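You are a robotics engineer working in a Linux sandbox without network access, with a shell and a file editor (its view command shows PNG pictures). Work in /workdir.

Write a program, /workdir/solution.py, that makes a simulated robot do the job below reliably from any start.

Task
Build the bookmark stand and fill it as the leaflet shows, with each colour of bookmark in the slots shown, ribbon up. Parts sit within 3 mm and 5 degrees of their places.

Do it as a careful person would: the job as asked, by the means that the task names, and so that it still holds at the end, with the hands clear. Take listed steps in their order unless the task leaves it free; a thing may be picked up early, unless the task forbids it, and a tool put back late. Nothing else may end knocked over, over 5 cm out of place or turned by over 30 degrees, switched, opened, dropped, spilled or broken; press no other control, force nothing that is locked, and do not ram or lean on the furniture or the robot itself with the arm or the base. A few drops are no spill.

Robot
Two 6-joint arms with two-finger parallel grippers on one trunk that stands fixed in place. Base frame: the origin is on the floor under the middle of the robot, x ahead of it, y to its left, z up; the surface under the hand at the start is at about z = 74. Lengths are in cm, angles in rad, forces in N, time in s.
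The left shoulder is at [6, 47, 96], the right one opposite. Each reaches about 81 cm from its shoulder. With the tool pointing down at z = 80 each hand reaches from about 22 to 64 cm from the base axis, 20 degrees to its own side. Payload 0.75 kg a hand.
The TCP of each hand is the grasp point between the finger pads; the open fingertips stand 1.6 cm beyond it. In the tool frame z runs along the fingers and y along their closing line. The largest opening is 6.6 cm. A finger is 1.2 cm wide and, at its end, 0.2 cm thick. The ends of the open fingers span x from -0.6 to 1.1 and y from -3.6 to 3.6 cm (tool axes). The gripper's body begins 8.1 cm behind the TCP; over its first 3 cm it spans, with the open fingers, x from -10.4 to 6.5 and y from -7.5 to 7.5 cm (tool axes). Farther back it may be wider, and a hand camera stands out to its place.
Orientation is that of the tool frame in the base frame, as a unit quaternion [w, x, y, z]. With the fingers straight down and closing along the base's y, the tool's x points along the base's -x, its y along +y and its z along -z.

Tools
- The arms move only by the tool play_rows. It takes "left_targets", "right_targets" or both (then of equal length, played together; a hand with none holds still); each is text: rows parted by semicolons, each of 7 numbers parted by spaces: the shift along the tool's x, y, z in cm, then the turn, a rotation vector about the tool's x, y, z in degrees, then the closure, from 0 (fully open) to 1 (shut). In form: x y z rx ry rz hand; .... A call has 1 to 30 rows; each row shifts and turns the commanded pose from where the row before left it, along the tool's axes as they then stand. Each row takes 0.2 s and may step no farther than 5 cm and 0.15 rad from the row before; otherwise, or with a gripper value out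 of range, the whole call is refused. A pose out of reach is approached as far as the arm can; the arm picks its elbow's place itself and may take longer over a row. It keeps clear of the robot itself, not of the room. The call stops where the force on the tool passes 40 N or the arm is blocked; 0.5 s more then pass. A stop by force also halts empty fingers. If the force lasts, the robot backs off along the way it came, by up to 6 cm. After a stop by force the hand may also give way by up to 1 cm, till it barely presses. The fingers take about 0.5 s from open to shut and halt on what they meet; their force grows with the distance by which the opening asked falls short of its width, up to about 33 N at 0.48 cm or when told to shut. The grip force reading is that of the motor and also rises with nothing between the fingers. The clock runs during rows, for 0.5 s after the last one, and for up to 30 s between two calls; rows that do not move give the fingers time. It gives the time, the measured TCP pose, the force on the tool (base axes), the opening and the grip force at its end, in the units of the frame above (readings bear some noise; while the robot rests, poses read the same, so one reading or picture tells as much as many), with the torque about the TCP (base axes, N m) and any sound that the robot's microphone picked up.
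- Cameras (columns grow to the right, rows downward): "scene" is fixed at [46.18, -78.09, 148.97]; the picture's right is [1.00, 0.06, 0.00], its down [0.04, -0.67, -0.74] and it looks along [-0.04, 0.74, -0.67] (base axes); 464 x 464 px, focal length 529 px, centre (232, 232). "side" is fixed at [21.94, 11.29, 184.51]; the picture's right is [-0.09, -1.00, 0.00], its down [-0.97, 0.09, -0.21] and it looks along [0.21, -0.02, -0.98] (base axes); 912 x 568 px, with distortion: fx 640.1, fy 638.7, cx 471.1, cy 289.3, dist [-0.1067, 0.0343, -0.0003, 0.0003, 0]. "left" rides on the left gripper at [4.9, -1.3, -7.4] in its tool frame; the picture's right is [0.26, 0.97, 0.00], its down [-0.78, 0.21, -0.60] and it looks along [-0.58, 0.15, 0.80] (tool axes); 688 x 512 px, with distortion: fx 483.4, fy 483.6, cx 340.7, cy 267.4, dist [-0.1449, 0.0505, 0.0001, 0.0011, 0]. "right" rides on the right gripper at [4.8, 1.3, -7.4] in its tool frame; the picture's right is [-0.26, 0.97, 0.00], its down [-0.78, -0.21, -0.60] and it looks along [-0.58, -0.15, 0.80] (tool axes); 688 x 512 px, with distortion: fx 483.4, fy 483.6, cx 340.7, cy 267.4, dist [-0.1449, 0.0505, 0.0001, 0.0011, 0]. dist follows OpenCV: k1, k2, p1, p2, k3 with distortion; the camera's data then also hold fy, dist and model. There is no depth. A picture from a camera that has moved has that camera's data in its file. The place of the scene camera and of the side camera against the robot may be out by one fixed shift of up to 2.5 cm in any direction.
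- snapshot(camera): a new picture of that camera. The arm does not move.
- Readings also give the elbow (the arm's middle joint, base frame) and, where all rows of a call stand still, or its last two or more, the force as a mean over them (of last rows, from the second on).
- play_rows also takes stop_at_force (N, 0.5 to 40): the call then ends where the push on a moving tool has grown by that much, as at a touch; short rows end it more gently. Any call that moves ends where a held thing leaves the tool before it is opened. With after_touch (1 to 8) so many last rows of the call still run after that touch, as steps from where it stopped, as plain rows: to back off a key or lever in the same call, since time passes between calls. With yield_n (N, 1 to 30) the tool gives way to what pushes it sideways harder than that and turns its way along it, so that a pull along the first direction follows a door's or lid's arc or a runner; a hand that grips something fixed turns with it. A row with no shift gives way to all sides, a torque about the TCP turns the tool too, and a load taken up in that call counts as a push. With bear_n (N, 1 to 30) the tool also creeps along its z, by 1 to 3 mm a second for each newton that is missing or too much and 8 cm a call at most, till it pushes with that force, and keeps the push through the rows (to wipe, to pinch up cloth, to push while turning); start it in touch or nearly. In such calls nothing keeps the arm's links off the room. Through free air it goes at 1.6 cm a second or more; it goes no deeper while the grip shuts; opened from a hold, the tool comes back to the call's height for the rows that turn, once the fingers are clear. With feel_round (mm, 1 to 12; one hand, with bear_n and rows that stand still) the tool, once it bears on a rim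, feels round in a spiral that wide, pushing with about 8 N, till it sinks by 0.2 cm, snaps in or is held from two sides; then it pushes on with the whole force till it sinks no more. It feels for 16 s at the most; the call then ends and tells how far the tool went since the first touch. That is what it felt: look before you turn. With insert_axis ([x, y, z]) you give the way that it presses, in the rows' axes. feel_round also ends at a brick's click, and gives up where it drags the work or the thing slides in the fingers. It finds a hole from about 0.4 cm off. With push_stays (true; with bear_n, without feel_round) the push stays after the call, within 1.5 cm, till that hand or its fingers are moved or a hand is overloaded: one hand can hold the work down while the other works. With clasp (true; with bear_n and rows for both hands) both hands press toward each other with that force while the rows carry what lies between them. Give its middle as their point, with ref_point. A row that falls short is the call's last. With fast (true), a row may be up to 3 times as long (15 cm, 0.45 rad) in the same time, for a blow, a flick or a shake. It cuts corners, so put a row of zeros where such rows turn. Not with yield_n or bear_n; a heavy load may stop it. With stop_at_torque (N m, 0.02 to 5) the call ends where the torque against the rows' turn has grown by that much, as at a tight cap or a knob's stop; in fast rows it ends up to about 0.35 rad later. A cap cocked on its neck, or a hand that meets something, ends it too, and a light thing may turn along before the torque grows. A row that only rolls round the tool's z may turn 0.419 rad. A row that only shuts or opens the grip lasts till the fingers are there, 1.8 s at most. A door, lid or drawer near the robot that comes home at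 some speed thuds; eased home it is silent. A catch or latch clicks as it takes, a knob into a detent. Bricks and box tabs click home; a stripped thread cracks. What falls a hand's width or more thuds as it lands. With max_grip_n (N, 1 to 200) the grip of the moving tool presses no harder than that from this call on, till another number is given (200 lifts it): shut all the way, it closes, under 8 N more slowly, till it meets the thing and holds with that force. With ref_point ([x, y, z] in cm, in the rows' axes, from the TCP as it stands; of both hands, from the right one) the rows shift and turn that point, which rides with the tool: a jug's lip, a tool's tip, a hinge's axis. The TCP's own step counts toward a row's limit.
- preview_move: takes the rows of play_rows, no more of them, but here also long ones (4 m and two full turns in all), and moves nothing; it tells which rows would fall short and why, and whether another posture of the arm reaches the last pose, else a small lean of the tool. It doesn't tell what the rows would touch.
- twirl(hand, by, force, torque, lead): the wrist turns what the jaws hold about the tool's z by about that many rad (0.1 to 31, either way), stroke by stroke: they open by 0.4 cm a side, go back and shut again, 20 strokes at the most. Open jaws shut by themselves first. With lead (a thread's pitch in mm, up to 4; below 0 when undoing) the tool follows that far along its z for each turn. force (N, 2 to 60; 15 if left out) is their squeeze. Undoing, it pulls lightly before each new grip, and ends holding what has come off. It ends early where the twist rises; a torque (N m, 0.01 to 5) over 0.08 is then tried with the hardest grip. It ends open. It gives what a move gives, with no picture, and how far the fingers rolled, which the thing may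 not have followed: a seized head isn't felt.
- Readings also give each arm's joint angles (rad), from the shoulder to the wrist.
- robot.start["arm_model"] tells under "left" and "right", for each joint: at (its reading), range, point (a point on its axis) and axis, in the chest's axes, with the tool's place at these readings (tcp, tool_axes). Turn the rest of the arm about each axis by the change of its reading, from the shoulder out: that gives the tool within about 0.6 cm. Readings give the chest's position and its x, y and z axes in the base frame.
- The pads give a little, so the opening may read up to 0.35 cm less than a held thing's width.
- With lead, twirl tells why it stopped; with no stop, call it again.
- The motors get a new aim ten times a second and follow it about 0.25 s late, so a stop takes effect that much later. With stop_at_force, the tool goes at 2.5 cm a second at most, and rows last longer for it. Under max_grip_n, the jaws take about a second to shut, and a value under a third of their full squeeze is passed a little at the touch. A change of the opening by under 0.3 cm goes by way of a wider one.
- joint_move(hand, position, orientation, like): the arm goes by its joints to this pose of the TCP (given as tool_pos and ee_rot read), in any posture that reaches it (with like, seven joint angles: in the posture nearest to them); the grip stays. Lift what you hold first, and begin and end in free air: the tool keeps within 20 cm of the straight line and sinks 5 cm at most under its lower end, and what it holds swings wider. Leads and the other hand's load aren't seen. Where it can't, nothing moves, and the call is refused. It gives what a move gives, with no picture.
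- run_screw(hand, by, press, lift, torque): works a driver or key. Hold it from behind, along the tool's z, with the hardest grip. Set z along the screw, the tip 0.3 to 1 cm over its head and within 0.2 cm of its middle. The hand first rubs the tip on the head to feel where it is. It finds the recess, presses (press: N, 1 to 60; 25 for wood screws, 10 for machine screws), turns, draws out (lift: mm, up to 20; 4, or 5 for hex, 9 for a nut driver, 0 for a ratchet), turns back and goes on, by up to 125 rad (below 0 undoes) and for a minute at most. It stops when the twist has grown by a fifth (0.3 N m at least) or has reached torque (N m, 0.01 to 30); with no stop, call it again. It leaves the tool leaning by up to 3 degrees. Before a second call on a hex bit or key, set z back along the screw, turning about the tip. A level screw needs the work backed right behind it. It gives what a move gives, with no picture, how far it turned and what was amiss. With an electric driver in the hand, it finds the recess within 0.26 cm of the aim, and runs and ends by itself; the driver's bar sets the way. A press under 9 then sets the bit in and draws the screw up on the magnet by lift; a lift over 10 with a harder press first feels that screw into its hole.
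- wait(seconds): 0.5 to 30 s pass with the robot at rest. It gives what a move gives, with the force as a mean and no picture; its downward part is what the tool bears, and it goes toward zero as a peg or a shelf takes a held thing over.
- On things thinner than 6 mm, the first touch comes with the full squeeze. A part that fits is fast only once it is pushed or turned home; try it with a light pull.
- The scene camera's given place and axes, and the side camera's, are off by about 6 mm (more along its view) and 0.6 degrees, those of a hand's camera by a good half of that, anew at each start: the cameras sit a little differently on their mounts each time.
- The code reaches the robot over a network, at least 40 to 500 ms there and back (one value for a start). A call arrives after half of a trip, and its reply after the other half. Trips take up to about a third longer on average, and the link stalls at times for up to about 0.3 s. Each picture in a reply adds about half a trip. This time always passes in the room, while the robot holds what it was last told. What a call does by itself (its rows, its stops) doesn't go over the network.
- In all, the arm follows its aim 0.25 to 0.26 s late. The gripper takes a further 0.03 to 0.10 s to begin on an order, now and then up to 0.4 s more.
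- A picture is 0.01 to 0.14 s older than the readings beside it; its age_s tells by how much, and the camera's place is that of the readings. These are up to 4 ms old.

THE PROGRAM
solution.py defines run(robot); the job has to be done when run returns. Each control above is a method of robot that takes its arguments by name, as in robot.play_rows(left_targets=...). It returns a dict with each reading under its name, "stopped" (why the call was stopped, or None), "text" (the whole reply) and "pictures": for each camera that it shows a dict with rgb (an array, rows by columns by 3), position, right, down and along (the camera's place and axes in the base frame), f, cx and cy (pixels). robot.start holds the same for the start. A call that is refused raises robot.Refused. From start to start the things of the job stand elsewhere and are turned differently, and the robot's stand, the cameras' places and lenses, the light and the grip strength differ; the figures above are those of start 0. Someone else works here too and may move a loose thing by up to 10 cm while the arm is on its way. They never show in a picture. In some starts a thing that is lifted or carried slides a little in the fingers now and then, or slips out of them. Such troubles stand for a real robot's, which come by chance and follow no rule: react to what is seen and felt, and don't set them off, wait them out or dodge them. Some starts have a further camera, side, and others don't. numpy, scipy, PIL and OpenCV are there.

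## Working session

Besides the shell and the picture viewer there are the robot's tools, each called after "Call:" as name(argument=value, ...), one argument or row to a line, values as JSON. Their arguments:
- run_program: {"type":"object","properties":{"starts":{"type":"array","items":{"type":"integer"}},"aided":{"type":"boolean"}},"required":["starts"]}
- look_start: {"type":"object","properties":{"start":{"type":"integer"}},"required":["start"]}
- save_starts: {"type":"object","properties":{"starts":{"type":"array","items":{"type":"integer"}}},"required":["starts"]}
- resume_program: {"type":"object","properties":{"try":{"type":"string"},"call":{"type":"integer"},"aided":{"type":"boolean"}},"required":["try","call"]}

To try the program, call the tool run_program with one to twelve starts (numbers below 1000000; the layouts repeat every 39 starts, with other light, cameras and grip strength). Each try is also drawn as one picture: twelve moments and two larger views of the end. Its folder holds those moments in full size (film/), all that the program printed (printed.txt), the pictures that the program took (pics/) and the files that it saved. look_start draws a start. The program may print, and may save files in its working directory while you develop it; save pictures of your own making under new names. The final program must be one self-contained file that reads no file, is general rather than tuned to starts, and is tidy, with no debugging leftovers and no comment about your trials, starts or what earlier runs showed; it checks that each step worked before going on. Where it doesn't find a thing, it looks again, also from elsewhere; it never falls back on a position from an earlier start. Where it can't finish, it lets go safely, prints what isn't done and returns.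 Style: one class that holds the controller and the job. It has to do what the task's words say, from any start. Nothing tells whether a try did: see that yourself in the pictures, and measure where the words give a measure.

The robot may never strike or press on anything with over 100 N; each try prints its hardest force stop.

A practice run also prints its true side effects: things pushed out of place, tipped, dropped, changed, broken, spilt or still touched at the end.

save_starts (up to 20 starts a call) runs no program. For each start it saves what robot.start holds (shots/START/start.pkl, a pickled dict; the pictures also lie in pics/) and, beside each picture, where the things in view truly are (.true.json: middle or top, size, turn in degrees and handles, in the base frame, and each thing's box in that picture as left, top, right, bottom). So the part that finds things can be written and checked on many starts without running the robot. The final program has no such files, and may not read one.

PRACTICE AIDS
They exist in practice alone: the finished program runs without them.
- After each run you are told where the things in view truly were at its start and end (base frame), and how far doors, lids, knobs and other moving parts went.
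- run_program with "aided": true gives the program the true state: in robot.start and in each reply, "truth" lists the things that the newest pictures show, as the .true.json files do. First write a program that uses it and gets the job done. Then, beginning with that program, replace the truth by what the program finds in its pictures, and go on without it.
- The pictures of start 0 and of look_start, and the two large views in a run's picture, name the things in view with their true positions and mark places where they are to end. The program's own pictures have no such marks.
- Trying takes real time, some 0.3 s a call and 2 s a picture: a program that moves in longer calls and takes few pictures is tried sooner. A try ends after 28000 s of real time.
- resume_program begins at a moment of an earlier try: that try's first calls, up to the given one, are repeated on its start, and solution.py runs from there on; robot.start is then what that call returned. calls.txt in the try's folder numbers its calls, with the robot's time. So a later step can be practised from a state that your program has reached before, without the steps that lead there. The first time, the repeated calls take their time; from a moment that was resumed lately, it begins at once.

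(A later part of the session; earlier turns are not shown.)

```bash
cd /workdir/dev; cat job.py hook.py build.py
```

```text
#---

    def survey(self):
        """Looks the table over from one place after another until nothing is missing."""
        spots = [("left", 48, 34, 0), ("right", 50, -26, 0), ("left", 42, 4, -30), ("left", 32, 34, -20),
                 ("right", 42, -4, 40), ("right", 50, -40, 20), ("left", 30, 12, -60), ("left", 42, 50, 10),
                 ("right", 32, -20, 50), ("left", 54, 16, -20), ("right", 56, -14, 30), ("left", 26, 48, 30)]
        for hand, x, y, heading in 2 * spots:
            if not self.missing():
                return
            if not self.held(hand):
                self.look_at(hand, (x, y, TABLE + 2), 42, heading, 62)
        if self.missing():
            raise Trouble("cannot find: " + ", ".join(self.missing()))

    # ------------------------------------------------------------ handling parts

    def ease_of(self, hand, poses, opening, *ignore):
        """A cost for gripping a part at these tool poses; infinite where the arm cannot or may not go."""
        margin = self.reach(hand, poses).min()
        if margin < 0:
            return np.inf
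        balls = hand_balls(hand, opening)
        fingers = self.clearance(hand, poses, balls[:8], ignore, other=False).min()
        body = self.clearance(hand, poses, balls[8:], ignore, other=False).min()
        if fingers < -0.6 or body < 0.2:
            return np.inf
        return 150 * max(0.2 - margin, 0) ** 2 + 3 * max(0.2 - fingers, 0) + max(1.5 - body, 0)

    def choose_lean(self, hand, grasp):
        """Lets the hand lean a little sideways as it takes hold, where that helps its reach; gives the cost."""
        least = np.inf
        for lean in sorted(range(-grasp.lean, grasp.lean + 1, 4), key=abs):
            if abs(lean) / 8 < least:
                tool = frame(grasp.point, turn("x", lean)) @ frame(-grasp.point) @ grasp.tool
                start = self.where(grasp.name) @ tool
                cost = abs(lean) / 8 + self.ease_of(hand, np.array([start, raised(start, 4)]), grasp.opening, grasp.name)
                if cost < least:
                    least, grasp.taking = cost, tool
        return least

    def choose_grasp(self, hand, names, places, lift):
        """The easiest way to take one of some parts and set it down at one of some places."""
        best = Record(cost=np.inf)
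        for grasp in sorted((grasp for name in names for grasp in grasps_of(name)), key=lambda grasp: grasp.cost):
            body, balls = self.nodes[grasp.name].shape, hand_balls(hand, grasp.opening)[8:]
            if grasp.cost > best.cost:
                break
            if (box_distance(apply(grasp.tool, balls[:, :3]), body.low, body.high) < balls[:, 3] + 0.3).any():
                continue
            cost = grasp.cost + self.choose_lean(hand, grasp)
            for index, place in enumerate(places):
                end = np.array([place @ grasp.tool, raised(place @ grasp.tool, lift)])
                whole = cost if cost > best.cost else cost + self.ease_of(hand, end, grasp.release, grasp.name)
                if whole < best.cost:
                    best = Record(**{**vars(grasp), "cost": whole, "place": index})
        if best.cost == np.inf:
            raise Trouble(f"the {hand} arm has no way to take {' or '.join(names)} to its place")
        self.note("grasp", best.name, best.cost, best.point, best.tilt, yaw_of(places[best.place] @ best.tool @ frame(rotation=DOWN)), 57.3 * norm(untwist(inv(best.tool) @ best.taking)[3:]))
        return best

    def reach_for(self, hand, grasp):
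        """Closes the fingers on a thing, guided by the hand's camera."""
        name, arm, tips = grasp.name, self.arms[hand], FINGERTIP[None]

        def goal(height):
            return self.where(name) @ frame(grasp.offset + (0, 0, height)) @ grasp.taking

        top = self.nodes[name].shape.high[:, 2].max() - grasp.point[2]
        expected = goal(0)
        self.travel(hand, goal(top + 1.5))
        for _ in range(3):
            fit = self.look(hand).fits.get(name)
            if not self.known(name) or separation(expected, goal(0)) > 3:
                raise Trouble(f"the {name} has moved")
            if self.miss(hand, goal(top + 1.5), tips) < 0.6:
                break
            self.move(hand, goal(top + 1.5))
        self.grip(hand, grasp.opening)
        if grasp.offset.any():
            self.move(hand, goal(top + 0.4))
            self.settle(hand, goal(top + 0.4), tips)
        self.move(hand, goal(0), speed=1.2)
        self.settle(hand, goal(0), tips, 0.2)
        self.note("at grasp", inv(goal(0)) @ self.where(hand))
        width = self.grip(hand, 0)
        self.note("width", width, inv(goal(0)) @ self.where(hand))
        if not max(0.12, grasp.width - 0.35) < width < grasp.width + 0.25:
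            self.grip(hand, grasp.opening)
            self.move(hand, goal(top + 2))
            raise Trouble(f"the fingers missed the {name}")
        turned = inv(grasp.tool)[:3, :3]
        point = apply(self.relative(name, hand), grasp.point) * (1, 0, 1)
        self.add(name, hand, frame(point - turned @ grasp.point, turned), self.play_in_grip(grasp))

    def play_in_grip(self, grasp):
        about_tips = adjoint(frame(grasp.point))
        return about_tips @ spread(0.15, 0.03, 0.15, 1.5, 1.2, 0.6) @ about_tips.T

    def pick_up(self, hand, grasp):
        support = self.nodes[grasp.name].parent
        self.reach_for(hand, grasp)
        if support:
            self.loosen(support, NUDGE)
        self.move(hand, raised(self.where(hand), 3.5), speed=1.0)

    def let_go(self, hand, grasp, parent):
        """Opens just enough, backs off upward and opens fully."""
        name = grasp.name
        self.attach(name, parent, SETTLING)
        self.grip(hand, grasp.release)
        top = self.nodes[name].shape.high[:, 2].max() - grasp.point[2]
        self.move(hand, raised(self.where(hand), max(top + 1.2, 4)), speed=1.5)
        self.grip(hand, WIDEST)

    def watch(self, hand, grasp, eyes):
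        """Measures the held part and the stand with one or both cameras."""
        for eye in eyes:
            self.sees(self.look(eye), grasp.name, 4 * self.play_in_grip(grasp))

    def insert(self, hand, grasp, step):
        """Lines the held part up over its place, watched by the other hand, and lowers it in."""
        name, eye, arm, depth = grasp.name, OTHER[hand], self.arms[hand], step.gates[0]

        def goal(height):
            return self.where("base") @ raised(step.pose, height) @ self.relative(hand, name)

        def height():
            return self.misfit(step)[:, 2].max()

        def measure_anew():
            self.loosen("base", NUDGE)
            self.loosen(name, self.play_in_grip(grasp))
            self.watch(hand, grasp, (eye,))

        def passes(gate):
            """The arm scatters about as much as the fit allows, so it may take several light tries."""
            for attempt in range(6):
                if attempt or height() > gate + 0.7:
                    self.move(hand, goal(gate + 0.4), speed=0.4, learn=False)
                self.settle(hand, goal(gate + 0.35), apply(self.relative(name, hand), leading_points(name)), 0.17)
                self.note("settled", self.misfit(step).ravel())
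                self.move(hand, goal(gate - 0.45), speed=0.3, learn=False)
                self.note("entry", gate, self.misfit(step).ravel(), self.reading[hand + "_contact_force"])
                if height() > gate - 0.3 and np.abs(self.misfit(step)[:, :2]).max() < 0.2:
                    self.play(hand, [raised(arm.command, -0.3)] * 2)
                measure_anew()
                self.note("seen", self.misfit(step).ravel())
                if height() < gate - 0.2:
                    return True
                if norm(self.misfit(step) - (0, 0, gate), axis=1).max() > 1.2:
                    break
            return False

        self.travel(hand, goal(depth + 2.2))
        self.look_at_place(eye, step, 45, [goal(0)])
        self.watch(hand, grasp, (hand,))
        self.note("in hand", grasp.tool @ self.relative(name, hand))
        for _ in range(3):
            self.move(hand, goal(depth + 0.6), speed=1.0)
            self.watch(hand, grasp, (eye, hand))
            self.note("hover", self.misfit(step).ravel(), np.sqrt(np.diag(self.doubt_of(name, "base"))) * (1, 1, 1, 57, 57, 57))
            if all(passes(gate) for gate in step.gates):
                for push in (0.15, 0.5):
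                    self.move(hand, goal(-push), speed=0.4, learn=False)
                    self.note("down", self.misfit(step).ravel(), self.reading[hand + "_contact_force"])
                    measure_anew()
                    self.note("seen", self.misfit(step).ravel())
                    if height() < 0.2:
                        return
            self.move(hand, raised(self.where(hand), depth + 0.8 - self.misfit(step)[:, 2].min()), speed=0.6, learn=False)
            measure_anew()
        raise Trouble(f"the {name} does not go in")

    def look_at_place(self, eye, step, aside, avoid=()):
        """Looks at a step's place from the front, so many degrees toward the looking arm's side."""
        ends = leading_points(step.part)
        points = apply(self.where("base") @ step.pose, [*(ends + (0, 0, step.gates[0] + 0.5)),
                                                       (0, 0, 12 if step.part in BOOKMARKS else 2)])
        heading = yaw_of(self.where("base")) + 90 + (aside if eye == "right" else -aside)
        return self.look_at(eye, points, 28, heading, 38, avoid)

    def confirm(self, eye, step):
        """Checks that a part sits in its place, from more sides if in doubt."""
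        for aside in (None, 20, 70):
            view = self.look(eye) if aside is None else self.look_at_place(eye, step, aside)
            if view and self.sees(view, step.part, 4 * SETTLING):
                self.note("PLACED", step.label, inv(step.pose) @ self.relative(step.part, "base"))
                if norm(self.misfit(step), axis=1).max() < 0.3:
                    lean = untwist(inv(step.pose) @ self.relative(step.part, "base")) * (0, 0, 0, 1, 0, 0)
                    self.add(step.part, "base", step.pose @ twist(lean * (step.part in BOOKMARKS)), SEATED)
                    step.done = True
                    return
            self.loosen(step.part, SETTLING)
        raise Trouble(f"the {step.label} does not sit in its place")

    def misfit(self, step):
        """How far the leading points of a step's part are from their places."""
        points = leading_points(step.part)
        return apply(inv(step.pose) @ self.relative(step.part, "base"), points) - points

    def fit_part(self, step):
        """One step of the leaflet: takes a part, puts it in and checks it."""
        used = [other.part for other in self.steps]
        names = [step.part] if step.part else [name for name in self.things() if name not in used and (
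            name.startswith(step.kind) or self.nodes[name].shape.colour == step.kind)]
        hand = "right" if names[0] in BOOKMARKS else "left"
        places = [step.pose] if step.kind in ("side", "sign") else [step.pose, step.pose @ HALF_TURN]
        grasp = self.choose_grasp(hand, names, [self.where("base") @ place for place in places], step.gates[0] + 2.2)
        self.pick_up(hand, grasp)
        step.part, step.pose = grasp.name, places[grasp.place]
        self.insert(hand, grasp, step)
        self.let_go(hand, grasp, "base")
        self.confirm(OTHER[hand], step)

    # ------------------------------------------------------------ bringing the base within reach

    def slide_path(self, start, goal, ignore):
        """Poses along which the base can slide to a goal, and how clear of other things it stays."""
        outline = self.nodes["base"].shape.probes * (1, 1, 0) + (0, 0, 0.4)
        first = np.array([*start[:2, 3], yaw_of(start)])
        last = np.array([*goal[:2, 3], first[2] + wrap(yaw_of(goal) - first[2])])
        parts = np.linspace(0, 1, 21)[:, None]
        best = (-np.inf, None)
        for attempt in range(80):
            bow = (first + last) / 2 + self.rng.normal(size=3) * (10, 10, 40) * min(attempt / 20, 1)
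            spots = (1 - parts) ** 2 * first + 2 * parts * (1 - parts) * bow + parts ** 2 * last
            poses = frames(spots * (1, 1, 0) + (0, 0, TABLE), turn("z", spots[:, 2:]))
            points = outline @ poses[:, :3, :3].transpose(0, 2, 1) + poses[:, None, :3, 3]
            free = np.minimum(self.distances(points, [*self.family("base"), *ignore], room=False), points[..., 0] - 19)
            spare = (free.min(1) - np.minimum(1.5, free[0].min() - 0.3 + 2 * parts[:, 0])).min()
            best = max(best, (spare, poses), key=lambda item: item[0])
            if spare >= 0:
                break
        return best

    def park(self, name, zone):
        """Lays a rail aside, out of a zone given by points."""
        probes = self.nodes[name].shape.probes * (1, 1, 0) + (0, 0, 0.4)
        spots = [flat(x, y, TABLE, yaw) for x in range(22, 42, 2) for y in range(24, 58, 4) for yaw in range(0, 180, 30)]
        spots += [self.where("rack") @ frame((0, y, 0.8)) for y in (-4, -6.5, -9)]
        scores = []
        for spot in spots:
            points, ignore = apply(spot, probes), [name] if spot[2, 3] < TABLE + 0.4 else [name, "rack"]
            free = min(self.distances(points, ignore, room=False).min(), cdist(points, zone).min() - 2,
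                       points[:, 0].min() - 18)
            scores.append(min(free, 4) - 0.02 * norm(spot[:2, 3] - (36, 36)))
        places = [spots[index] @ half for index in np.argsort(scores)[-3:] for half in (np.eye(4), HALF_TURN)]
        grasp = self.choose_grasp("left", [name], places, 4)
        self.pick_up("left", grasp)
        end = places[grasp.place] @ self.relative("left", name)
        self.travel("left", raised(end, 4))
        self.move("left", end, speed=0.8, learn=False)
        self.let_go("left", grasp, None)
        self.look("left")

    def bring_base(self):
        """Slides the base, pinched by the wall outside a slot, to where both arms can work on it."""
        start, best = self.where("base"), Record(cost=np.inf)
        for goal in (WORKPLACE, WORKPLACE @ HALF_TURN):
            spare, path = self.slide_path(start, goal, RAILS)
            for hand, grasp in product(HANDS, grasps_of("base")):
                cost = grasp.cost - 4 * min(spare, 0) + abs(wrap(yaw_of(goal) - yaw_of(start))) / 60
                if cost < best.cost:
                    poses = np.array([raised(start, 3), *path[::4], raised(goal, 4)]) @ grasp.tool
                    cost += self.ease_of(hand, poses, grasp.opening, "base", *RAILS)
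                if cost < best.cost:
                    best = Record(**{**vars(grasp), "cost": cost, "hand": hand, "path": path, "spare": spare})
        if best.cost == np.inf:
            raise Trouble("the base is out of reach")
        self.note("slide", best.hand, best.cost, best.tilt, best.spare)
        zone = np.vstack([apply(pose, self.nodes["base"].shape.probes) for pose in best.path])
        for name in RAILS:
            if cdist(apply(self.where(name), self.nodes[name].shape.probes), zone).min() < 2.5:
                self.park(name, zone)
        hand = best.hand
        self.reach_for(hand, best)
        path = best.path @ self.relative(hand, "base")
        path[:, 2, 3] = self.where(hand)[2, 3]
        self.make_way(OTHER[hand], path[::4])
        self.glide(hand, np.array([self.where(hand), *path[2:]]), 1.3)
        self.move(hand, self.where(hand), learn=False)
        self.let_go(hand, best, None)
        pose = self.where("base")
        self.add("base", None, flat(*pose[:2, 3], TABLE, wrap(yaw_of(pose) + 90, 180) - 90), 16 * NUDGE + FLATNESS)
        self.look_at(hand, pose[:3, 3], 32)
        if not self.base_in_place():
            raise Trouble("the base has not arrived")

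    def base_in_place(self):
        offset = inv(WORKPLACE) @ self.where("base")
        return self.known("base") and norm(offset[:2, 3]) < 3 and abs(yaw_of(offset)) < 7

    def make_way(self, hand, poses):
        """Sends a hand home if it stands near any of these poses of the other."""
        other = OTHER[hand]
        if self.arm_gap(hand, *arm_balls(self.links[other], poses, self.load_balls(other))).min() < 4:
            self.travel(hand, HOME[hand])

    # ------------------------------------------------------------ the job

    def persist(self, action, *arguments):
        """Tries a piece of the job up to six times, looking for what is missing before each try."""
        for remaining in range(5, -1, -1):
            try:
                self.survey()
                return action(*arguments)
            except Trouble as trouble:
                print(f"{trouble}; {'trying again' if remaining else 'giving up'}")
                self.note("TROUBLE", str(trouble))
                self.free_hands()
                if not remaining:
                    raise

    def free_hands(self):
        for hand in HANDS:
            if self.held(hand):
                raise Trouble("held")
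            self.grip(hand, WIDEST)

    def work(self):
        for hand in HANDS:
            self.calibrate_camera(hand, self.snap(hand))
        self.persist(self.bring_base)
        self.finish()

    def finish(self):
        for step in self.steps:
            if step.done:
                continue
            self.note("STEP", step.label)
            for heading in (0, 25, -25):
                if any(" " in self.nodes[name].shape.colour for name in BOOKMARKS):
                    self.look_at("right", self.where("holder")[:3, 3] + (0, 0, 7), 38, heading, 50)
            self.persist(self.fit_part, step)
        for hand in HANDS:
            self.travel(hand, HOME[hand])
        self.note("DONE")
#---
import pickle as _pk, time as _time, traceback as _tb, copy as _copy, os as _os
np.set_printoptions(linewidth=220, suppress=True, precision=2, legacy='1.25')
_TN = {'rack': ('wood parts board', 1.9), 'holder': ('bookmark holder', 1.6), 'base': ('stand base', .7), 'side': ('stepped side', 2.3),
       'rail': ('slotted rail', 1.1), 'sign': ('pink sign', 2), 'back': ('back board', 2.8), 'bookmark': (' bookmark', 7.7)}
_DEG = np.array([1, 1, 1, 57.3, 57.3, 57.3])
class Tap:
    def __init__(s, robot):
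        s.r = robot; s.start = robot.start; s.Refused = robot.Refused; s.n = 0; s.truth = robot.start.get('truth'); s.f = open('log.txt', 'w', buffering=1); s.clock = 0; s.t0 = _time.time()
    def log(s, *a): print('%d|%.0f|' % (s.n, s.clock), *a, file=s.f)
    def snapshot(s, camera):
        r = s.r.snapshot(camera=camera); s.n += 1; s.pic = r['pictures'][camera]; s.truth = r.get('truth'); return r
    def __getattr__(s, k):
        def call(**kw):
            r = getattr(s.r, k)(**kw); s.n += 1; s.clock = r.get('clock', s.clock)
            extra = [l for l in r['text'].split('\n') if not l.startswith(('left_', 'right_', 'chest', 'clock', 'left joints', 'right joints'))]
            if extra or r.get('stopped'): s.log('TEXT', extra or r.get('stopped'))
            return r
        return call
class Dev(BookmarkStand):
    def __init__(s, robot):
        s.depth = 0; _os.makedirs('st', exist_ok=True); super().__init__(Tap(robot))
    def note(s, *a):
        if isinstance(a[0], str) and a[0] == 'STEP': _pk.dump(s.state(), open('st/step%d.state' % s.robot.n, 'wb'))
        if isinstance(a[0], str) and a[0] == 'cand':
            f = a[4]; a = (a[0], a[1], '%.2f' % a[2], a[3][:2, 3], '%.0f' % yaw_of(a[3]), f and 'e%.2f c%.2f sh%.2f su%.1f' % (f.edges, f.colour, f.share, f.surprise))
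        s.robot.log(*[round(float(x), 3) if isinstance(x, float) else untwist(x) * _DEG if isinstance(x, np.ndarray) and x.shape == (4, 4) else x for x in a])
    def state(s):
        d = {k: v for k, v in vars(s).items() if k not in ('robot', 'nodes', 'arms', 'reading')}
        d['reading'] = {k: v for k, v in s.reading.items() if k not in ('pictures', 'truth')}
        d['nodes'] = {n: Record(**{**vars(v), 'shape': v.shape and v.shape.colour}) for n, v in s.nodes.items()}
        d['arms'] = {h: Record(**{**vars(a), 'view': Record(cast=a.view.cast)}) for h, a in s.arms.items()}
        return d
    def snap(s, hand):
        d = _pk.dumps(s.state()); v = super().snap(hand); p = dict(s.robot.pic); p['rgb'] = cv2.imencode('.png', p['rgb'], [cv2.IMWRITE_PNG_COMPRESSION, 1])[1]
        _pk.dump((hand, d, p, s.robot.truth), open('st/%04d.pkl' % s.robot.n, 'wb')); return v
    def play(s, hand, commands, **kw):
        a = s.arms[hand]; rec = dict(n=s.robot.n, hand=hand, q0=a.angles.copy(), c0=inverse(a.links, a.command), c=inverse(a.links, np.array(commands)), way=a.way.copy(), learnt=a.learnt.copy(), held=s.held(hand), by=[f.name for f in _tb.extract_stack(limit=5)][:-1])
        try: return super().play(hand, commands, **kw)
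        finally:
            rec.update(q1=a.angles.copy(), F=s.reading[hand + '_contact_force'], o=s.reading[hand + '_opening']); _pk.dump(rec, open('moves.pkl', 'ab'))
    def true(s, n):
        key, dz = _TN[n.split()[0]]; T = s.where(n); c = apply(T, (0, 0, dz))
        t = [x for x in s.robot.truth or [] if x['name'].endswith(key)]
        if not t: return ''
        x = min(t, key=lambda x: norm(c - x['centre'])); e = c - x['centre']
        return '(%.1f %.1f %.1f y%.0f t%d/%.0f)' % (*e, wrap(yaw_of(T) - x['yaw'], 180), x['tilt'], np.degrees(np.arccos(min(1, T[2, 2]))))
    def update(s, view, names=None):
        v = super().update(view, names)
        s.robot.log('SEE', view.camera[0], '; '.join('%s%s %.2f/%.2f/%.2f/%.0f/%.1f%s' % ('' if f.good else '!', n.replace('bookmark ', 'bm'), f.edges, f.weakest, f.colour, f.amount, f.surprise, s.true(n)) for n, f in v.fits.items() if not names or n in names))
        return v
def run(robot):
    try:
        if robot.start.get('clock', 9) > 1:
            d = _pk.load(open(open('/workdir/dev/resume.txt').read().strip(), 'rb'))
            s = Dev.__new__(Dev); st = _pk.load(open('/workdir/shots/0/start.pkl', 'rb')); s0 = BookmarkStand(Record(start=st)); vars(s).update(vars(s0)); vars(s).update(d); s.robot = Tap(robot); _os.makedirs('st', exist_ok=True)
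            for n, v in s.nodes.items():
                if v.shape: v.shape = Record(**{**vars(s0.nodes[n].shape), 'colour': v.shape})
            s.finish()
        else:
            s = Dev(robot); s.work()
    except Exception: s.robot.log(_tb.format_exc()); print(_tb.format_exc()[-150:])
    s.robot.log('END real %.0f cpu %.0f' % (_time.time() - s.robot.t0, _time.process_time()))
"""build.py [tail.py]  -> dev/sol.py (library) and solution.py (= library + tail); 'final' strips dev lines"""
import sys,os,re
D='/workdir/dev/'
s=open(D+'geo.py').read()
for f in ['parts','arm','vis','core','plan','find','job']:
    if os.path.exists(D+f+'.py'):
        t=open(D+f+'.py').read().split('#---\n',1)[1]
        s+=t if t.startswith('\n') else '\n\n'+t
open(D+'sol.py','w').write(s)
if sys.argv[1:]==['final']:
    s=''.join(l for l in s.splitlines(True) if '#DEV' not in l and 'self.note(' not in l)
    s=re.sub(r'\n\n\n(    \S)',r'\n\n\1',s)
    open('/workdir/solution.py','w').write(s)
elif sys.argv[1:]:
    open('/workdir/solution.py','w').write(s+''.join('\n\n'+open(D+f).read().split('#---\n',1)[-1] for f in ['hook.py']+[a for a in sys.argv[1:] if a!='dev']))
```

View /workdir/start0/pics/000_side.png

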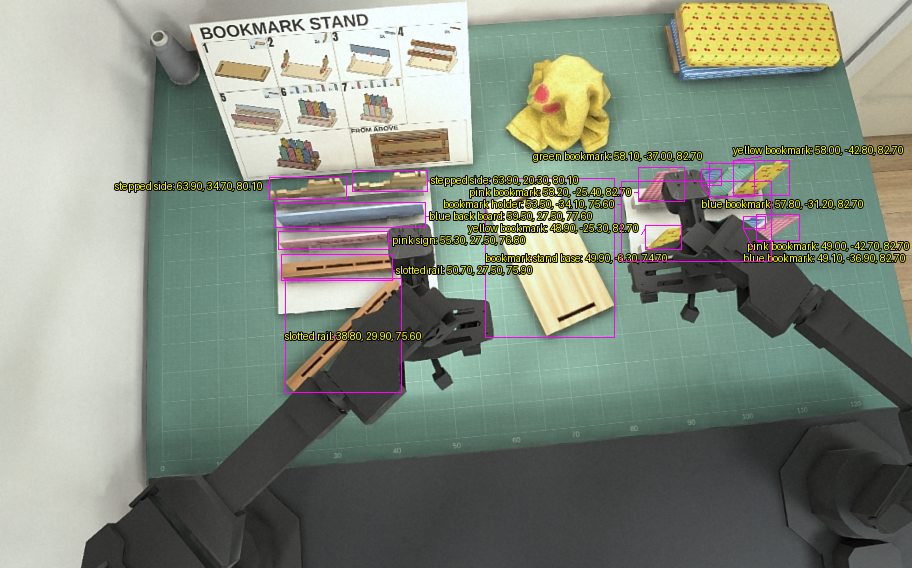

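```bash
cd /workdir/dev; cat rep.py dry.py lg ed.py; ls /workdir/runs; ls /workdir/runs/015_start2; df -h /workdir | tail -1
```

```text
from show import *
import pickle,glob,sys,os
np.set_printoptions(linewidth=200,suppress=True,precision=2,legacy='1.25')
_st=pickle.load(open('/workdir/shots/0/start.pkl','rb'));_s0=BookmarkStand(Fake(_st))
class Rep(BookmarkStand):
    loud=True
    def note(s,*a):
        if not s.loud: return
        if a[0]=='cand': f=a[4];a=(a[0],a[1],'%.2f'%a[2],a[3][:2,3],'%.0f'%yaw_of(a[3]),f and 'e%.2f c%.2f sh%.2f su%.1f'%(f.edges,f.colour,f.share,f.surprise))
        print(*a)
def rundir(r): return sorted(glob.glob('/workdir/runs/%s'%(r if '_' in r else '*_start'+r).replace('_s','_s').replace('_start','_').replace('_','_start')))[-1]
def nums(r): return [int(f[-8:-4]) for f in sorted(glob.glob(rundir(r)+'/st/*.pkl'))]
def restore(s,d):
    vars(s).update(d)
    for n,v in s.nodes.items():
        if v.shape: v.shape=Record(**{**vars(_s0.nodes[n].shape),'colour':v.shape})
def load(r,n):
    hand,d,p,truth=pickle.load(open(rundir(r)+'/st/%04d.pkl'%n,'rb'));p['rgb']=cv2.imdecode(p['rgb'],1)
    s=Rep.__new__(Rep);restore(s,pickle.loads(d));s.robot=Fake(_st);s.robot.pics[hand]=p;s.truth=truth
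    return s,hand,p
def fits(v): return '; '.join('%s%s %.2f/%.2f/%.0f'%('' if f.good else '!',n.replace('bookmark ','bm'),f.edges,f.colour,f.amount) for n,f in v.fits.items())
if __name__=='__main__':
    ims=[];k=float(os.environ.get('K',.8));Rep.loud=bool(os.environ.get('V'))
    for a in sys.argv[1:]:
        if ':' in a: r,a=a.split(':')
        n=min(nums(r),key=lambda m:abs(m-int(a)));s,hand,p=load(r,n)
        v=s.snap(hand) if os.environ.get('PRIOR') else s.look(hand)
        if Rep.loud: print(n,hand,fits(v))
        im=p['rgb'][::-1,::-1].copy() if os.environ.get('RAW') else overlay(s,v,p['rgb'],max(1,k));cv2.putText(im,'%s:%d %s'%(r,n,hand[0]),(5,22),0,.7,(0,255,255),2);ims.append(im)
    save(grid(ims,min(len(ims),int(os.environ.get('C',2)))),k=min(1,k))
def moves(r):
    f=open(rundir(r)+'/moves.pkl','rb');out=[]
    while 1:
        try: out.append(pickle.load(f))
        except EOFError: return out
"""kinematic dry run of the planner on all layouts (no pictures)"""
from show import *
import pickle,sys,time,traceback
from sol import *
np.set_printoptions(linewidth=200,suppress=True,precision=1,legacy='1.25')
import sol,os
if os.environ.get('W'): x,y,w=map(float,os.environ['W'].split(','));sol.WORKPLACE=flat(x,y,74,w)
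L=pickle.load(open('/workdir/dev/layouts.pkl','rb'))
class Dry(BookmarkStand):
    def note(s,*a):
        if a[0]=='grasp': s.out.append('%s:%d,%.0f/%d/%.1f'%(a[1].replace('bookmark ','b').replace('side ','s').replace('rail ','r').replace('back board','bb')+('*' if a[3][1] else ''),a[4],a[6],a[5],a[2]))
        if a[0]=='slide': s.out.append('%s c%.1f t%d sp%.1f'%(a[1][0],*a[2:]))
    def look(s,hand): return Record(fits={})
    def sees(s,*a): return True
    def renew_command(s,h): pass
    def snap(s,h): return None
    def calibrate_camera(s,*a): return True
    def follow(s,hand,poses,**k):
        m=s.reach(hand,np.array(poses)).min()
        if m<-.03: s.out.append('REACH%.2f'%m)
        s.rows+=len(poses);s.set_angles(hand,poses[-1]);return True
    def grip(s,hand,o,**k): s.reading[hand+'_opening']=max(o,s.g.width);return max(o,s.g.width)
    def reach_for(s,h,g): s.g=g;super().reach_for(h,g)
    def route(s,h,g,n=60):
        r=super().route(h,g,n)
        if r[0]<-.3 and n==60: s.out.append('route%s%.1f'%(h[0],r[0]))
        return r
    def viewpoint(s,*a):
        r=super().viewpoint(*a)
        if r is None: s.out.append('NOVIEW')
        return r
for k in map(int,sys.argv[1:]):
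    st=pickle.load(open(f'/workdir/shots/{k}/start.pkl','rb'));s=Dry(Fake(st));s.out=[];s.rows=0;r=0;t=time.time()
    for c,T in L[k]:
        if c=='orange': r+=1
        n={'pine':'base','orange':'rail %d'%r,'rack':'rack','holder':'holder'}.get(c)
        if n: s.add(n,None,T,ROUGH)
    s.add('room',None,s.where('rack'),JITTER)
    for n in BOOKMARKS: s.nodes[n].shape.colour=min(L[k],key=lambda x:norm((x[1]-s.where(n))[:3,3]))[0]
    try: s.work()
    except Trouble as e: s.out.append('TROUBLE '+str(e))
    print(k,'%.0fs %d'%(time.time()-t,s.rows),*s.out,flush=True)
#!/bin/bash
# lg RUN_START [grep-args] : log without SEE/cand lines
d=$(ls -d /workdir/runs/${1/_/_start} | tail -1); shift
grep -v " SEE \| cand \| colour \|File \|self\.\|Traceback\|raise \|^  *[~^]" $d/log.txt | tr -s ' ' | sed 's/\[ /[/g; s/ \]/]/g; s/\b0\.\([0-9]\)/.\1/g; s/|[0-9]*|//' | grep "${@:-.}" | cut -c1-260
def sub(f, a, b):
    f='/workdir/dev/'+f; s=open(f).read(); assert s.count(a)==1, (f,s.count(a),a); open(f,'w').write(s.replace(a,b))
def cut(f, a, b, new):
    """replace from the start of a up to (not including) b; b None = end of file"""
    f='/workdir/dev/'+f; s=open(f).read(); i=s.index(a); j=len(s) if b is None else s.index(b,i+1); open(f,'w').write(s[:i]+new+s[j:])
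003_start2
004_start0
005_start0
006_start18
006_start57
007_start13
007_start18
007_start24
008_start13
008_start26
009_start13
010_start0
010_start13
011_start0
011_start13
012_start13
013_start0
013_start13
013_start4
014_start0
014_start1
014_start13
014_start2
014_start3
014_start4
014_start5
014_start6
015_start1
015_start13
015_start2
015_start5
016_start13
calls.txt
film
film.png
log.txt
moves.pkl
pics
printed.txt
solution.py
st
/dev/vda        252G  4.0G   78G   5% /
```

```bash
cd /workdir/dev; for r in 013_0 013_13 013_4 014_0 014_1 014_13 014_2 014_3 014_4 014_5 014_6 015_1 015_13 015_2 015_5; do echo -n "$r: "; ./lg $r "in hand\|DROP\|left the tool" | sed 's/.*in hand \[\([^ ]*\) \([^ ]*\) \([^ ]*\) \([^ ]*\) \([^ ]*\) .*/\3,\5/; s/.*DROP.*/DROP/; s/.*left the tool.*/LEFT/' | tr '\n' ' '; echo; done; cat exp5.py; ./lg 016_13 | head -30
```

```text
013_0: -.02,.1 .21,-.14 .22,-.32 LEFT LEFT 
013_13: -.06,-.24 .37,-.31 -.04,.08 -.05,-.12 -0.,-.25 -.01,-.01 .14,-.61 
013_4: 
014_0: -.15,-.01 .36,-.48 -.11,.32 .05,-.12 .03,-1.33 
014_1: .08,.18 .37,.04 -.32,.26 -.01,.71 .15,-.31 -.11,.03 -.63,.54 .33,-1.43 .09,.07 .03,-5.5 -.33,-.21 
014_13: -.17,.09 
014_2: -.42,4.45 .29,.45 .15,-.2 
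014_3: 0.,-.05 .3,-.65 -.1,-.11 .12,-.32 -.03,-.01 .11,.43 .05,.03 .24,-.52 
014_4: -.07,.39 .23,-.19 .18,-.34 .08,-.02 .45,-.43 LEFT DROP LEFT 
014_5: -.26,1.83 .56,-.1 .1,1.5 .03,.12 -.19,1.27 -.12,.24 .02,-.17 -.23,-.89 .2,-0. 
014_6: -0.,.04 .15,.04 .24,-.19 -.03,-0. -.06,.07 -.09,-.39 .26,-.46 -.19,-.33 -.49,-0. .34,-0. 
015_1: .06,.2 .17,.11 .06,-.06 -.21,2.03 .13,-.13 -.29,-.3 .06,-.02 .17,.35 -.07,.1 -.06,-.54 .11,-.06 .18,.78 
015_13: -.19,2.41 -.26,.04 .06,.18 LEFT DROP LEFT 
015_2: .03,-.19 -.23,-.12 .3,-.05 .11,-0. -.24,-.25 .06,-.01 -.13,-.02 -.36,.9 .04,.29 -.21,-.1 -0.,-.12 .12,-.6 .09,.26 -.1,-.22 
015_5: .29,.03 .1,-.49 -.09,.12 DROP .11,.04 -.07,-.02 -.66,.09 
#---
def finish(s):
    h = 'left'; arm = s.arms[h]; name = 'rail 1' if s.where('rail 1')[0, 3] < s.where('rail 2')[0, 3] else 'rail 2'
    s.travel('right', HOME['right'])
    for depth in (.5, .7, .85, 1.0, 1.3, .7, .85):
        g = min((g for g in grasps_of(name) if g.offset.any() and g.tilt == 0), key=lambda g: s.choose_lean(h, g))
        goal = lambda z, k=1: s.where(name) @ frame(k * g.offset + (0, 0, z + .47)) @ g.tool
        tip = lambda: apply(s.relative(h, name), FINGERTIP) - (g.point[0], g.point[1], 2.2)
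        s.travel(h, goal(1.5)); s.look(h); s.look(h); s.grip(h, g.opening); s.move(h, goal(.4)); s.settle(h, goal(.4), FINGERTIP[None])
        s.move(h, goal(-.4), speed=.3, learn=False); a = tip(); s.move(h, goal(-depth), speed=.3, learn=False); b = tip(); F = s.reading['left_contact_force']
        w = s.grip(h, 0); c = tip(); P = s.where(h)
        s.move(h, raised(P, 2), speed=1); W = [s.reading['left_opening']]
        for i in range(3):
            s.move(h, frame((3, 3, 2)) @ P, frame((-3, 2, 3)) @ P, raised(P, 1.5), speed=4); W.append(s.reading['left_opening'])
        s.move(h, P, speed=.5, learn=False); d = tip(); F2 = s.reading['left_contact_force']
        s.grip(h, g.release); s.move(h, raised(P, 2), speed=1); s.grip(h, WIDEST)
        B = s.where(name); s.loosen(name, 9 * SETTLING); s.look(h)
        s.note('X', depth, a, b, F[2], 'w', w, c, W, d, F2[2], 'moved', inv(B) @ s.where(name))
Dev.finish = finish
21 X .5 [.07 .27 -.49] [.07 .27 -.49] 3.1 w .92 [.07 .27 -.49] [.92, .92, .92, .92] [.11 .31 -.22] 6.9 moved [.07 -0. -.02 -.06 .07 -.47]
42 X .7 [-.05 .21 -0.] [-.04 .28 -0.] 16.5 w .0 [.05 .34 .16] [.0, .0, .0, .0] [.08 .05 -.11] 1.4 moved [-0. .48 .02 -7.04 -.06 .64]
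45 refit rack [1.15 .97 -.11 .68 -.16 -.1] .479 .439
45 refit rail 2 [.32 1.09 .24 5.28 .04 -1.5] .916 .666
46 refit rail 1 [-0. -1.62 -.01 .04 0. -1.03] 1.0 .5
63 X .85 [-.03 .16 -.02] [-.03 .18 -.02] 17.6 w .0 [-.06 .34 .07] [.0, .0, .0, .0] [.09 .53 .19] 2.0 moved [.03 -.07 -.06 .43 -.24 -.01]
83 refit rail 1 [-.08 .72 0. .04 -.09 .08] .766 .671
83 X 1.0 [-.04 .21 -.02] [.08 .57 .04] 16.4 w .0 [-0. .66 .19] [.0, .0, .0, .0] [.02 .62 .23] 2.2 moved [.1 -.66 -.04 .7 -.02 .09]
103 refit rack [-.05 -4. .05 .59 .12 -.36] .397 .398
103 X 1.3 [.03 .27 -.41] [.11 .34 -1.14] 2.9 w .29 [.1 .34 -1.09] [.29, .29, .29, .29] [.11 .34 -.37] 14.0 moved [0. 0. -.01 -.04 -.02 -.02]
122 refit rail 2 [-.06 -2.8 -.11 .4 -.25 -.39] .883 .697
122 X .7 [-.01 .34 -.35] [-.02 .27 -.56] 2.2 w .29 [-.06 .21 -.56] [.29, .29, .29, .29] [.1 .34 -.13] 6.0 moved [-.01 -2.78 -.12 .39 -.15 -.42]
141 X .85 [-.05 -.22 -.5] [-.05 -.26 -.66] 7.0 w .92 [-.05 -.22 -.66] [.92, .92, .92, .92] [-.08 -.38 -.65] 2.3 moved [-.07 -.25 .01 -.16 .01 -1.23]
141 END real 150 cpu 8
```

```bash
cd /workdir/dev; ls /workdir/runs/016_start13/st; grep SEE /workdir/runs/016_start13/log.txt | cut -c1-330 | sed -n 5,26p
```

```text
0003.pkl
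0004.pkl
0021.pkl
0024.pkl
0025.pkl
0042.pkl
0045.pkl
0046.pkl
0063.pkl
0065.pkl
0066.pkl
0083.pkl
0085.pkl
0086.pkl
0103.pkl
0105.pkl
0106.pkl
0122.pkl
0124.pkl
0125.pkl
0141.pkl
25|196| SEE l rail 2 0.93/0.66/0.79/161/0.4(-0.3 0.0 0.0 y1 t0/0); rack 0.69/0.57/0.74/60/0.9(-0.3 0.1 -0.0 y0 t0/0); rail 1 0.94/0.67/0.80/162/1.8(-0.3 0.1 0.0 y1 t0/0); !sign 0.19/0.19/0.85/70/0.3(-0.3 0.1 0.0 y0 t0/1)
42|224| SEE l rack 0.46/0.46/0.91/73/0.9(-0.3 0.1 -0.0 y0 t0/0); !rail 1 0.03/0.07/0.86/40/0.1(-1.1 -0.4 0.0 y-0 t0/0); !sign 0.44/0.45/0.63/33/2.3(-0.3 0.1 0.0 y0 t0/1); rail 2 0.48/0.48/0.97/11/2.0(-0.5 -0.5 0.0 y0 t0/7)
45|233| SEE l !rack 0.19/0.13/0.79/136/1.8(-1.4 1.0 -0.0 y1 t0/0); !sign 0.16/0.17/0.49/82/0.3(-1.5 1.2 0.0 y1 t3/1); !rail 1 0.23/0.20/0.53/62/2.6(-2.0 0.5 0.0 y1 t0/0); !rail 2 0.18/0.14/0.66/90/1.3(-1.4 0.4 0.0 y1 t0/7)
45|233| SEE l rack 0.65/0.62/0.75/130/1.6(-0.4 -0.1 -0.0 y1 t0/0); !sign 0.35/0.23/0.90/61/1.0(-0.5 0.1 0.0 y1 t3/1)
45|233| SEE l rail 2 0.92/0.67/0.97/147/0.7(-0.4 0.1 0.1 y-0 t0/1)
46|233| SEE l rack 0.60/0.56/0.77/130/0.6(-0.5 -0.1 -0.0 y1 t0/0); rail 2 0.94/0.67/0.96/147/0.5(-0.4 0.1 0.1 y-0 t0/1); !rail 1 0.38/0.13/0.50/131/4.0(-2.0 0.5 0.0 y1 t0/0); !sign 0.38/0.24/0.89/62/0.9(-0.6 0.1 0.0 y1 t3/1)
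46|233| SEE l rail 1 0.94/0.73/0.96/135/1.5(-0.4 0.0 0.0 y-0 t0/0)
63|260| SEE l rack 0.60/0.54/0.82/160/1.1(-0.5 0.1 -0.0 y1 t0/0); rail 1 0.66/0.61/0.96/103/3.7(-0.4 0.0 0.0 y-0 t0/0); sign 0.87/0.55/0.85/79/3.8(-0.5 0.1 0.0 y1 t0/1); rail 2 0.74/0.71/0.94/134/0.3(-0.4 0.1 0.1 y-0 t0/1)
65|262| SEE l rack 0.60/0.55/0.82/132/1.4(-0.5 0.1 -0.0 y1 t0/0); rail 2 0.93/0.66/0.96/123/0.2(-0.4 0.1 0.1 y-0 t0/1); rail 1 0.95/0.74/0.96/124/1.8(-0.4 0.0 0.0 y-0 t0/0); !sign 0.20/0.14/0.87/75/0.1(-0.5 0.4 0.0 y1 t2/1)
66|262| SEE l rack 0.61/0.56/0.82/132/0.9(-0.5 0.1 -0.0 y1 t0/0); rail 2 0.94/0.66/0.96/123/0.3(-0.4 0.1 0.1 y-0 t0/1); rail 1 0.95/0.74/0.96/124/1.2(-0.4 0.0 0.0 y-0 t0/0); !sign 0.21/0.16/0.88/75/0.1(-0.5 0.4 0.0 y1 t2/1)
83|290| SEE l rack 0.37/0.34/0.71/122/1.0(0.1 0.2 -0.0 y1 t0/0); !rail 1 0.11/0.06/0.80/114/0.9(0.2 0.2 0.0 y-0 t0/0); !sign 0.10/0.12/0.54/85/0.3(0.1 0.5 0.0 y1 t0/1); rail 2 0.76/0.55/0.95/112/2.3(-0.5 0.2 0.0 y0 t0/0)
83|290| SEE l rail 1 0.77/0.67/0.96/114/0.4(-0.5 0.2 0.0 y0 t0/0)
85|292| SEE l rack 0.41/0.37/0.59/88/0.5(0.1 0.2 -0.0 y1 t0/0); rail 1 0.94/0.67/0.96/107/1.4(-0.5 0.2 0.0 y0 t0/0); rail 2 0.94/0.66/0.95/116/0.7(-0.5 0.2 0.0 y0 t0/1); !sign 0.10/0.12/0.59/82/0.2(0.2 0.5 0.0 y1 t3/1)
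86|292| SEE l rack 0.36/0.30/0.60/86/0.4(0.1 0.2 -0.0 y1 t0/0); rail 1 0.95/0.75/0.96/116/0.4(-0.5 0.2 0.0 y0 t0/0); rail 2 0.94/0.66/0.96/116/0.3(-0.5 0.2 0.0 y-0 t0/1); !sign 0.06/0.08/0.58/82/0.1(0.2 0.5 0.0 y1 t3/1)
103|319| SEE l !rack 0.33/0.29/0.78/64/2.8(3.4 -0.0 -0.0 y2 t0/0); !rail 1 0.21/0.15/0.04/79/0.3(2.3 -0.0 0.0 y1 t0/0); !sign 0.06/0.08/0.41/79/0.8(3.3 0.3 -0.8 y1 t4/1); !rail 2 0.41/0.39/0.15/19/2.0(2.3 0.0 0.0 y1 t0/1)
103|319| SEE l rack 0.39/0.32/0.78/135/1.6(-0.5 0.0 -0.0 y1 t0/0); !sign 0.27/0.29/0.74/46/1.3(-0.6 0.4 -0.8 y-0 t4/1)
103|319| SEE l rail 1 0.79/0.46/0.96/96/2.0(-0.6 -0.4 -0.1 y0 t0/4)
105|321| SEE l rack 0.50/0.44/0.80/133/0.8(-0.5 0.0 -0.0 y1 t0/0); rail 1 0.81/0.46/0.95/92/1.0(-0.6 -0.4 -0.1 y0 t0/4); !sign 0.24/0.26/0.75/47/0.8(-0.6 0.4 -0.8 y-0 t4/1); !rail 2 0.12/0.11/0.26/55/2.9(2.3 0.0 0.0 y1 t0/1)
106|321| SEE l rack 0.43/0.38/0.81/134/0.4(-0.5 0.1 -0.0 y1 t0/0); rail 1 0.81/0.49/0.94/92/0.4(-0.6 -0.4 -0.1 y0 t0/4); !sign 0.23/0.25/0.74/47/0.9(-0.6 0.4 -0.8 y-0 t4/1); !rail 2 0.11/0.11/0.35/52/2.9(2.3 0.0 0.0 y1 t0/1)
122|347| SEE l rack 0.51/0.48/0.78/132/0.9(-0.5 0.1 -0.0 y1 t0/0); rail 1 0.81/0.49/0.97/99/0.3(-0.6 -0.4 -0.1 y0 t0/4); !sign 0.26/0.29/0.73/47/0.6(-0.6 0.4 -0.7 y-0 t4/1); !rail 2 0.33/0.22/0.34/102/3.1(2.3 0.0 0.0 y1 t0/1)
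122|347| SEE l rail 2 0.90/0.75/0.81/127/0.9(-0.5 0.1 -0.1 y1 t0/0)
124|349| SEE l rack 0.63/0.57/0.54/66/1.0(-0.5 0.0 -0.0 y1 t0/0); rail 2 0.96/0.66/0.96/123/1.0(-0.5 0.1 -0.0 y1 t0/0); !sign 0.10/0.12/0.55/79/0.2(-0.6 0.4 -0.8 y-0 t4/1); rail 1 0.67/0.62/0.64/55/2.0(-0.6 -0.4 -0.1 y0 t0/4)
```

```bash
cd /workdir/dev; for r in 013_0 013_13 014_0 014_1 014_2 014_3 014_4 014_5 014_6 015_1 015_13 015_2 015_5; do echo "$r: "; ./lg $r -A3 "grasp rail.*1\.73" | grep "grasp\|width" | cut -c1-110; done
```

```text
013_0: 
105 grasp rail 1 3.078 [-1.2 -.7 1.73] 0 -91.681 .0
114 at grasp [-.02 .05 -.09 -.06 -.09 .08]
115 width .92 [-.03 .07 -.04 -.11 -.11 .08]
013_13: 
91 grasp rail 1 3.078 [-1.2 -.7 1.73] 0 -89.297 .0
100 at grasp [.07 .01 -.15 .1 .03 -.26]
101 width .92 [.1 .01 -.15 .09 .12 -.33]
014_0: 
99 grasp rail 1 3.078 [-1.2 .7 1.73] 0 87.318 .0
105 at grasp [-.05 .12 .09 -.32 -.3 -.08]
106 width .92 [-.11 .1 .09 -.47 .05 .17]
014_1: 
280 grasp rail 1 3.078 [-1.2 -.7 1.73] 0 87.634 .0
287 at grasp [.06 .1 .24 .08 -0. .16]
288 width .9 [.03 .17 .19 -.02 -.05 .16]
014_2: 
014_3: 
101 grasp rail 1 3.078 [-1.2 -.7 1.73] 0 -101.597 .0
108 at grasp [.05 -.05 -.04 -.22 .32 .03]
109 width .93 [.05 -.04 .05 -.22 .32 .14]
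014_4: 
014_5: 
170 grasp rail 1 3.078 [-1.2 -.7 1.73] 0 -91.904 .0
176 at grasp [.12 -.03 .04 .06 .09 .26]
177 width .91 [.16 -.14 -.01 .26 .18 .32]
014_6: 
104 grasp rail 1 3.078 [1.2 .7 1.73] 0 92.119 .0
109 at grasp [.02 .15 -.08 -.22 -.09 .39]
110 width .93 [.12 .21 -.08 -.37 .06 .52]
015_1: 
132 grasp rail 1 2.987 [-1.2 -.7 1.73] 0 -95.75 .0
140 at grasp [-.02 -.06 -.05 .2 -.08 -.11]
141 width .9 [.09 .03 .04 .04 .01 -.12]
015_13: 
93 grasp rail 2 4.987 [-1.2 .7 1.73] 0 91.327 .0
100 at grasp [-.09 -.08 -.03 .06 .08 -.07]
101 width .92 [-.09 -.06 -.03 -0. .07 -.07]
015_2: 
110 grasp rail 1 2.987 [-1.2 .7 1.73] 0 -89.141 .0
117 at grasp [.09 -.03 .07 .12 .08 -.05]
118 width .9 [.09 .02 .07 -.02 .09 -.1]
015_5: 
118 grasp rail 1 2.987 [-1.2 -.7 1.73] 0 87.808 .0
126 at grasp [.03 .01 -.03 .01 .16 .25]
127 width .91 [.04 -.11 -0. .21 .41 .34]
132 grasp rail 1 2.984 [-1.2 -.7 1.73] 0 87.865 .0
138 at grasp [.01 .1 .08 -.05 .09 -.01]
139 width .91 [-.03 .04 -.01 .12 -.04 .02]
```

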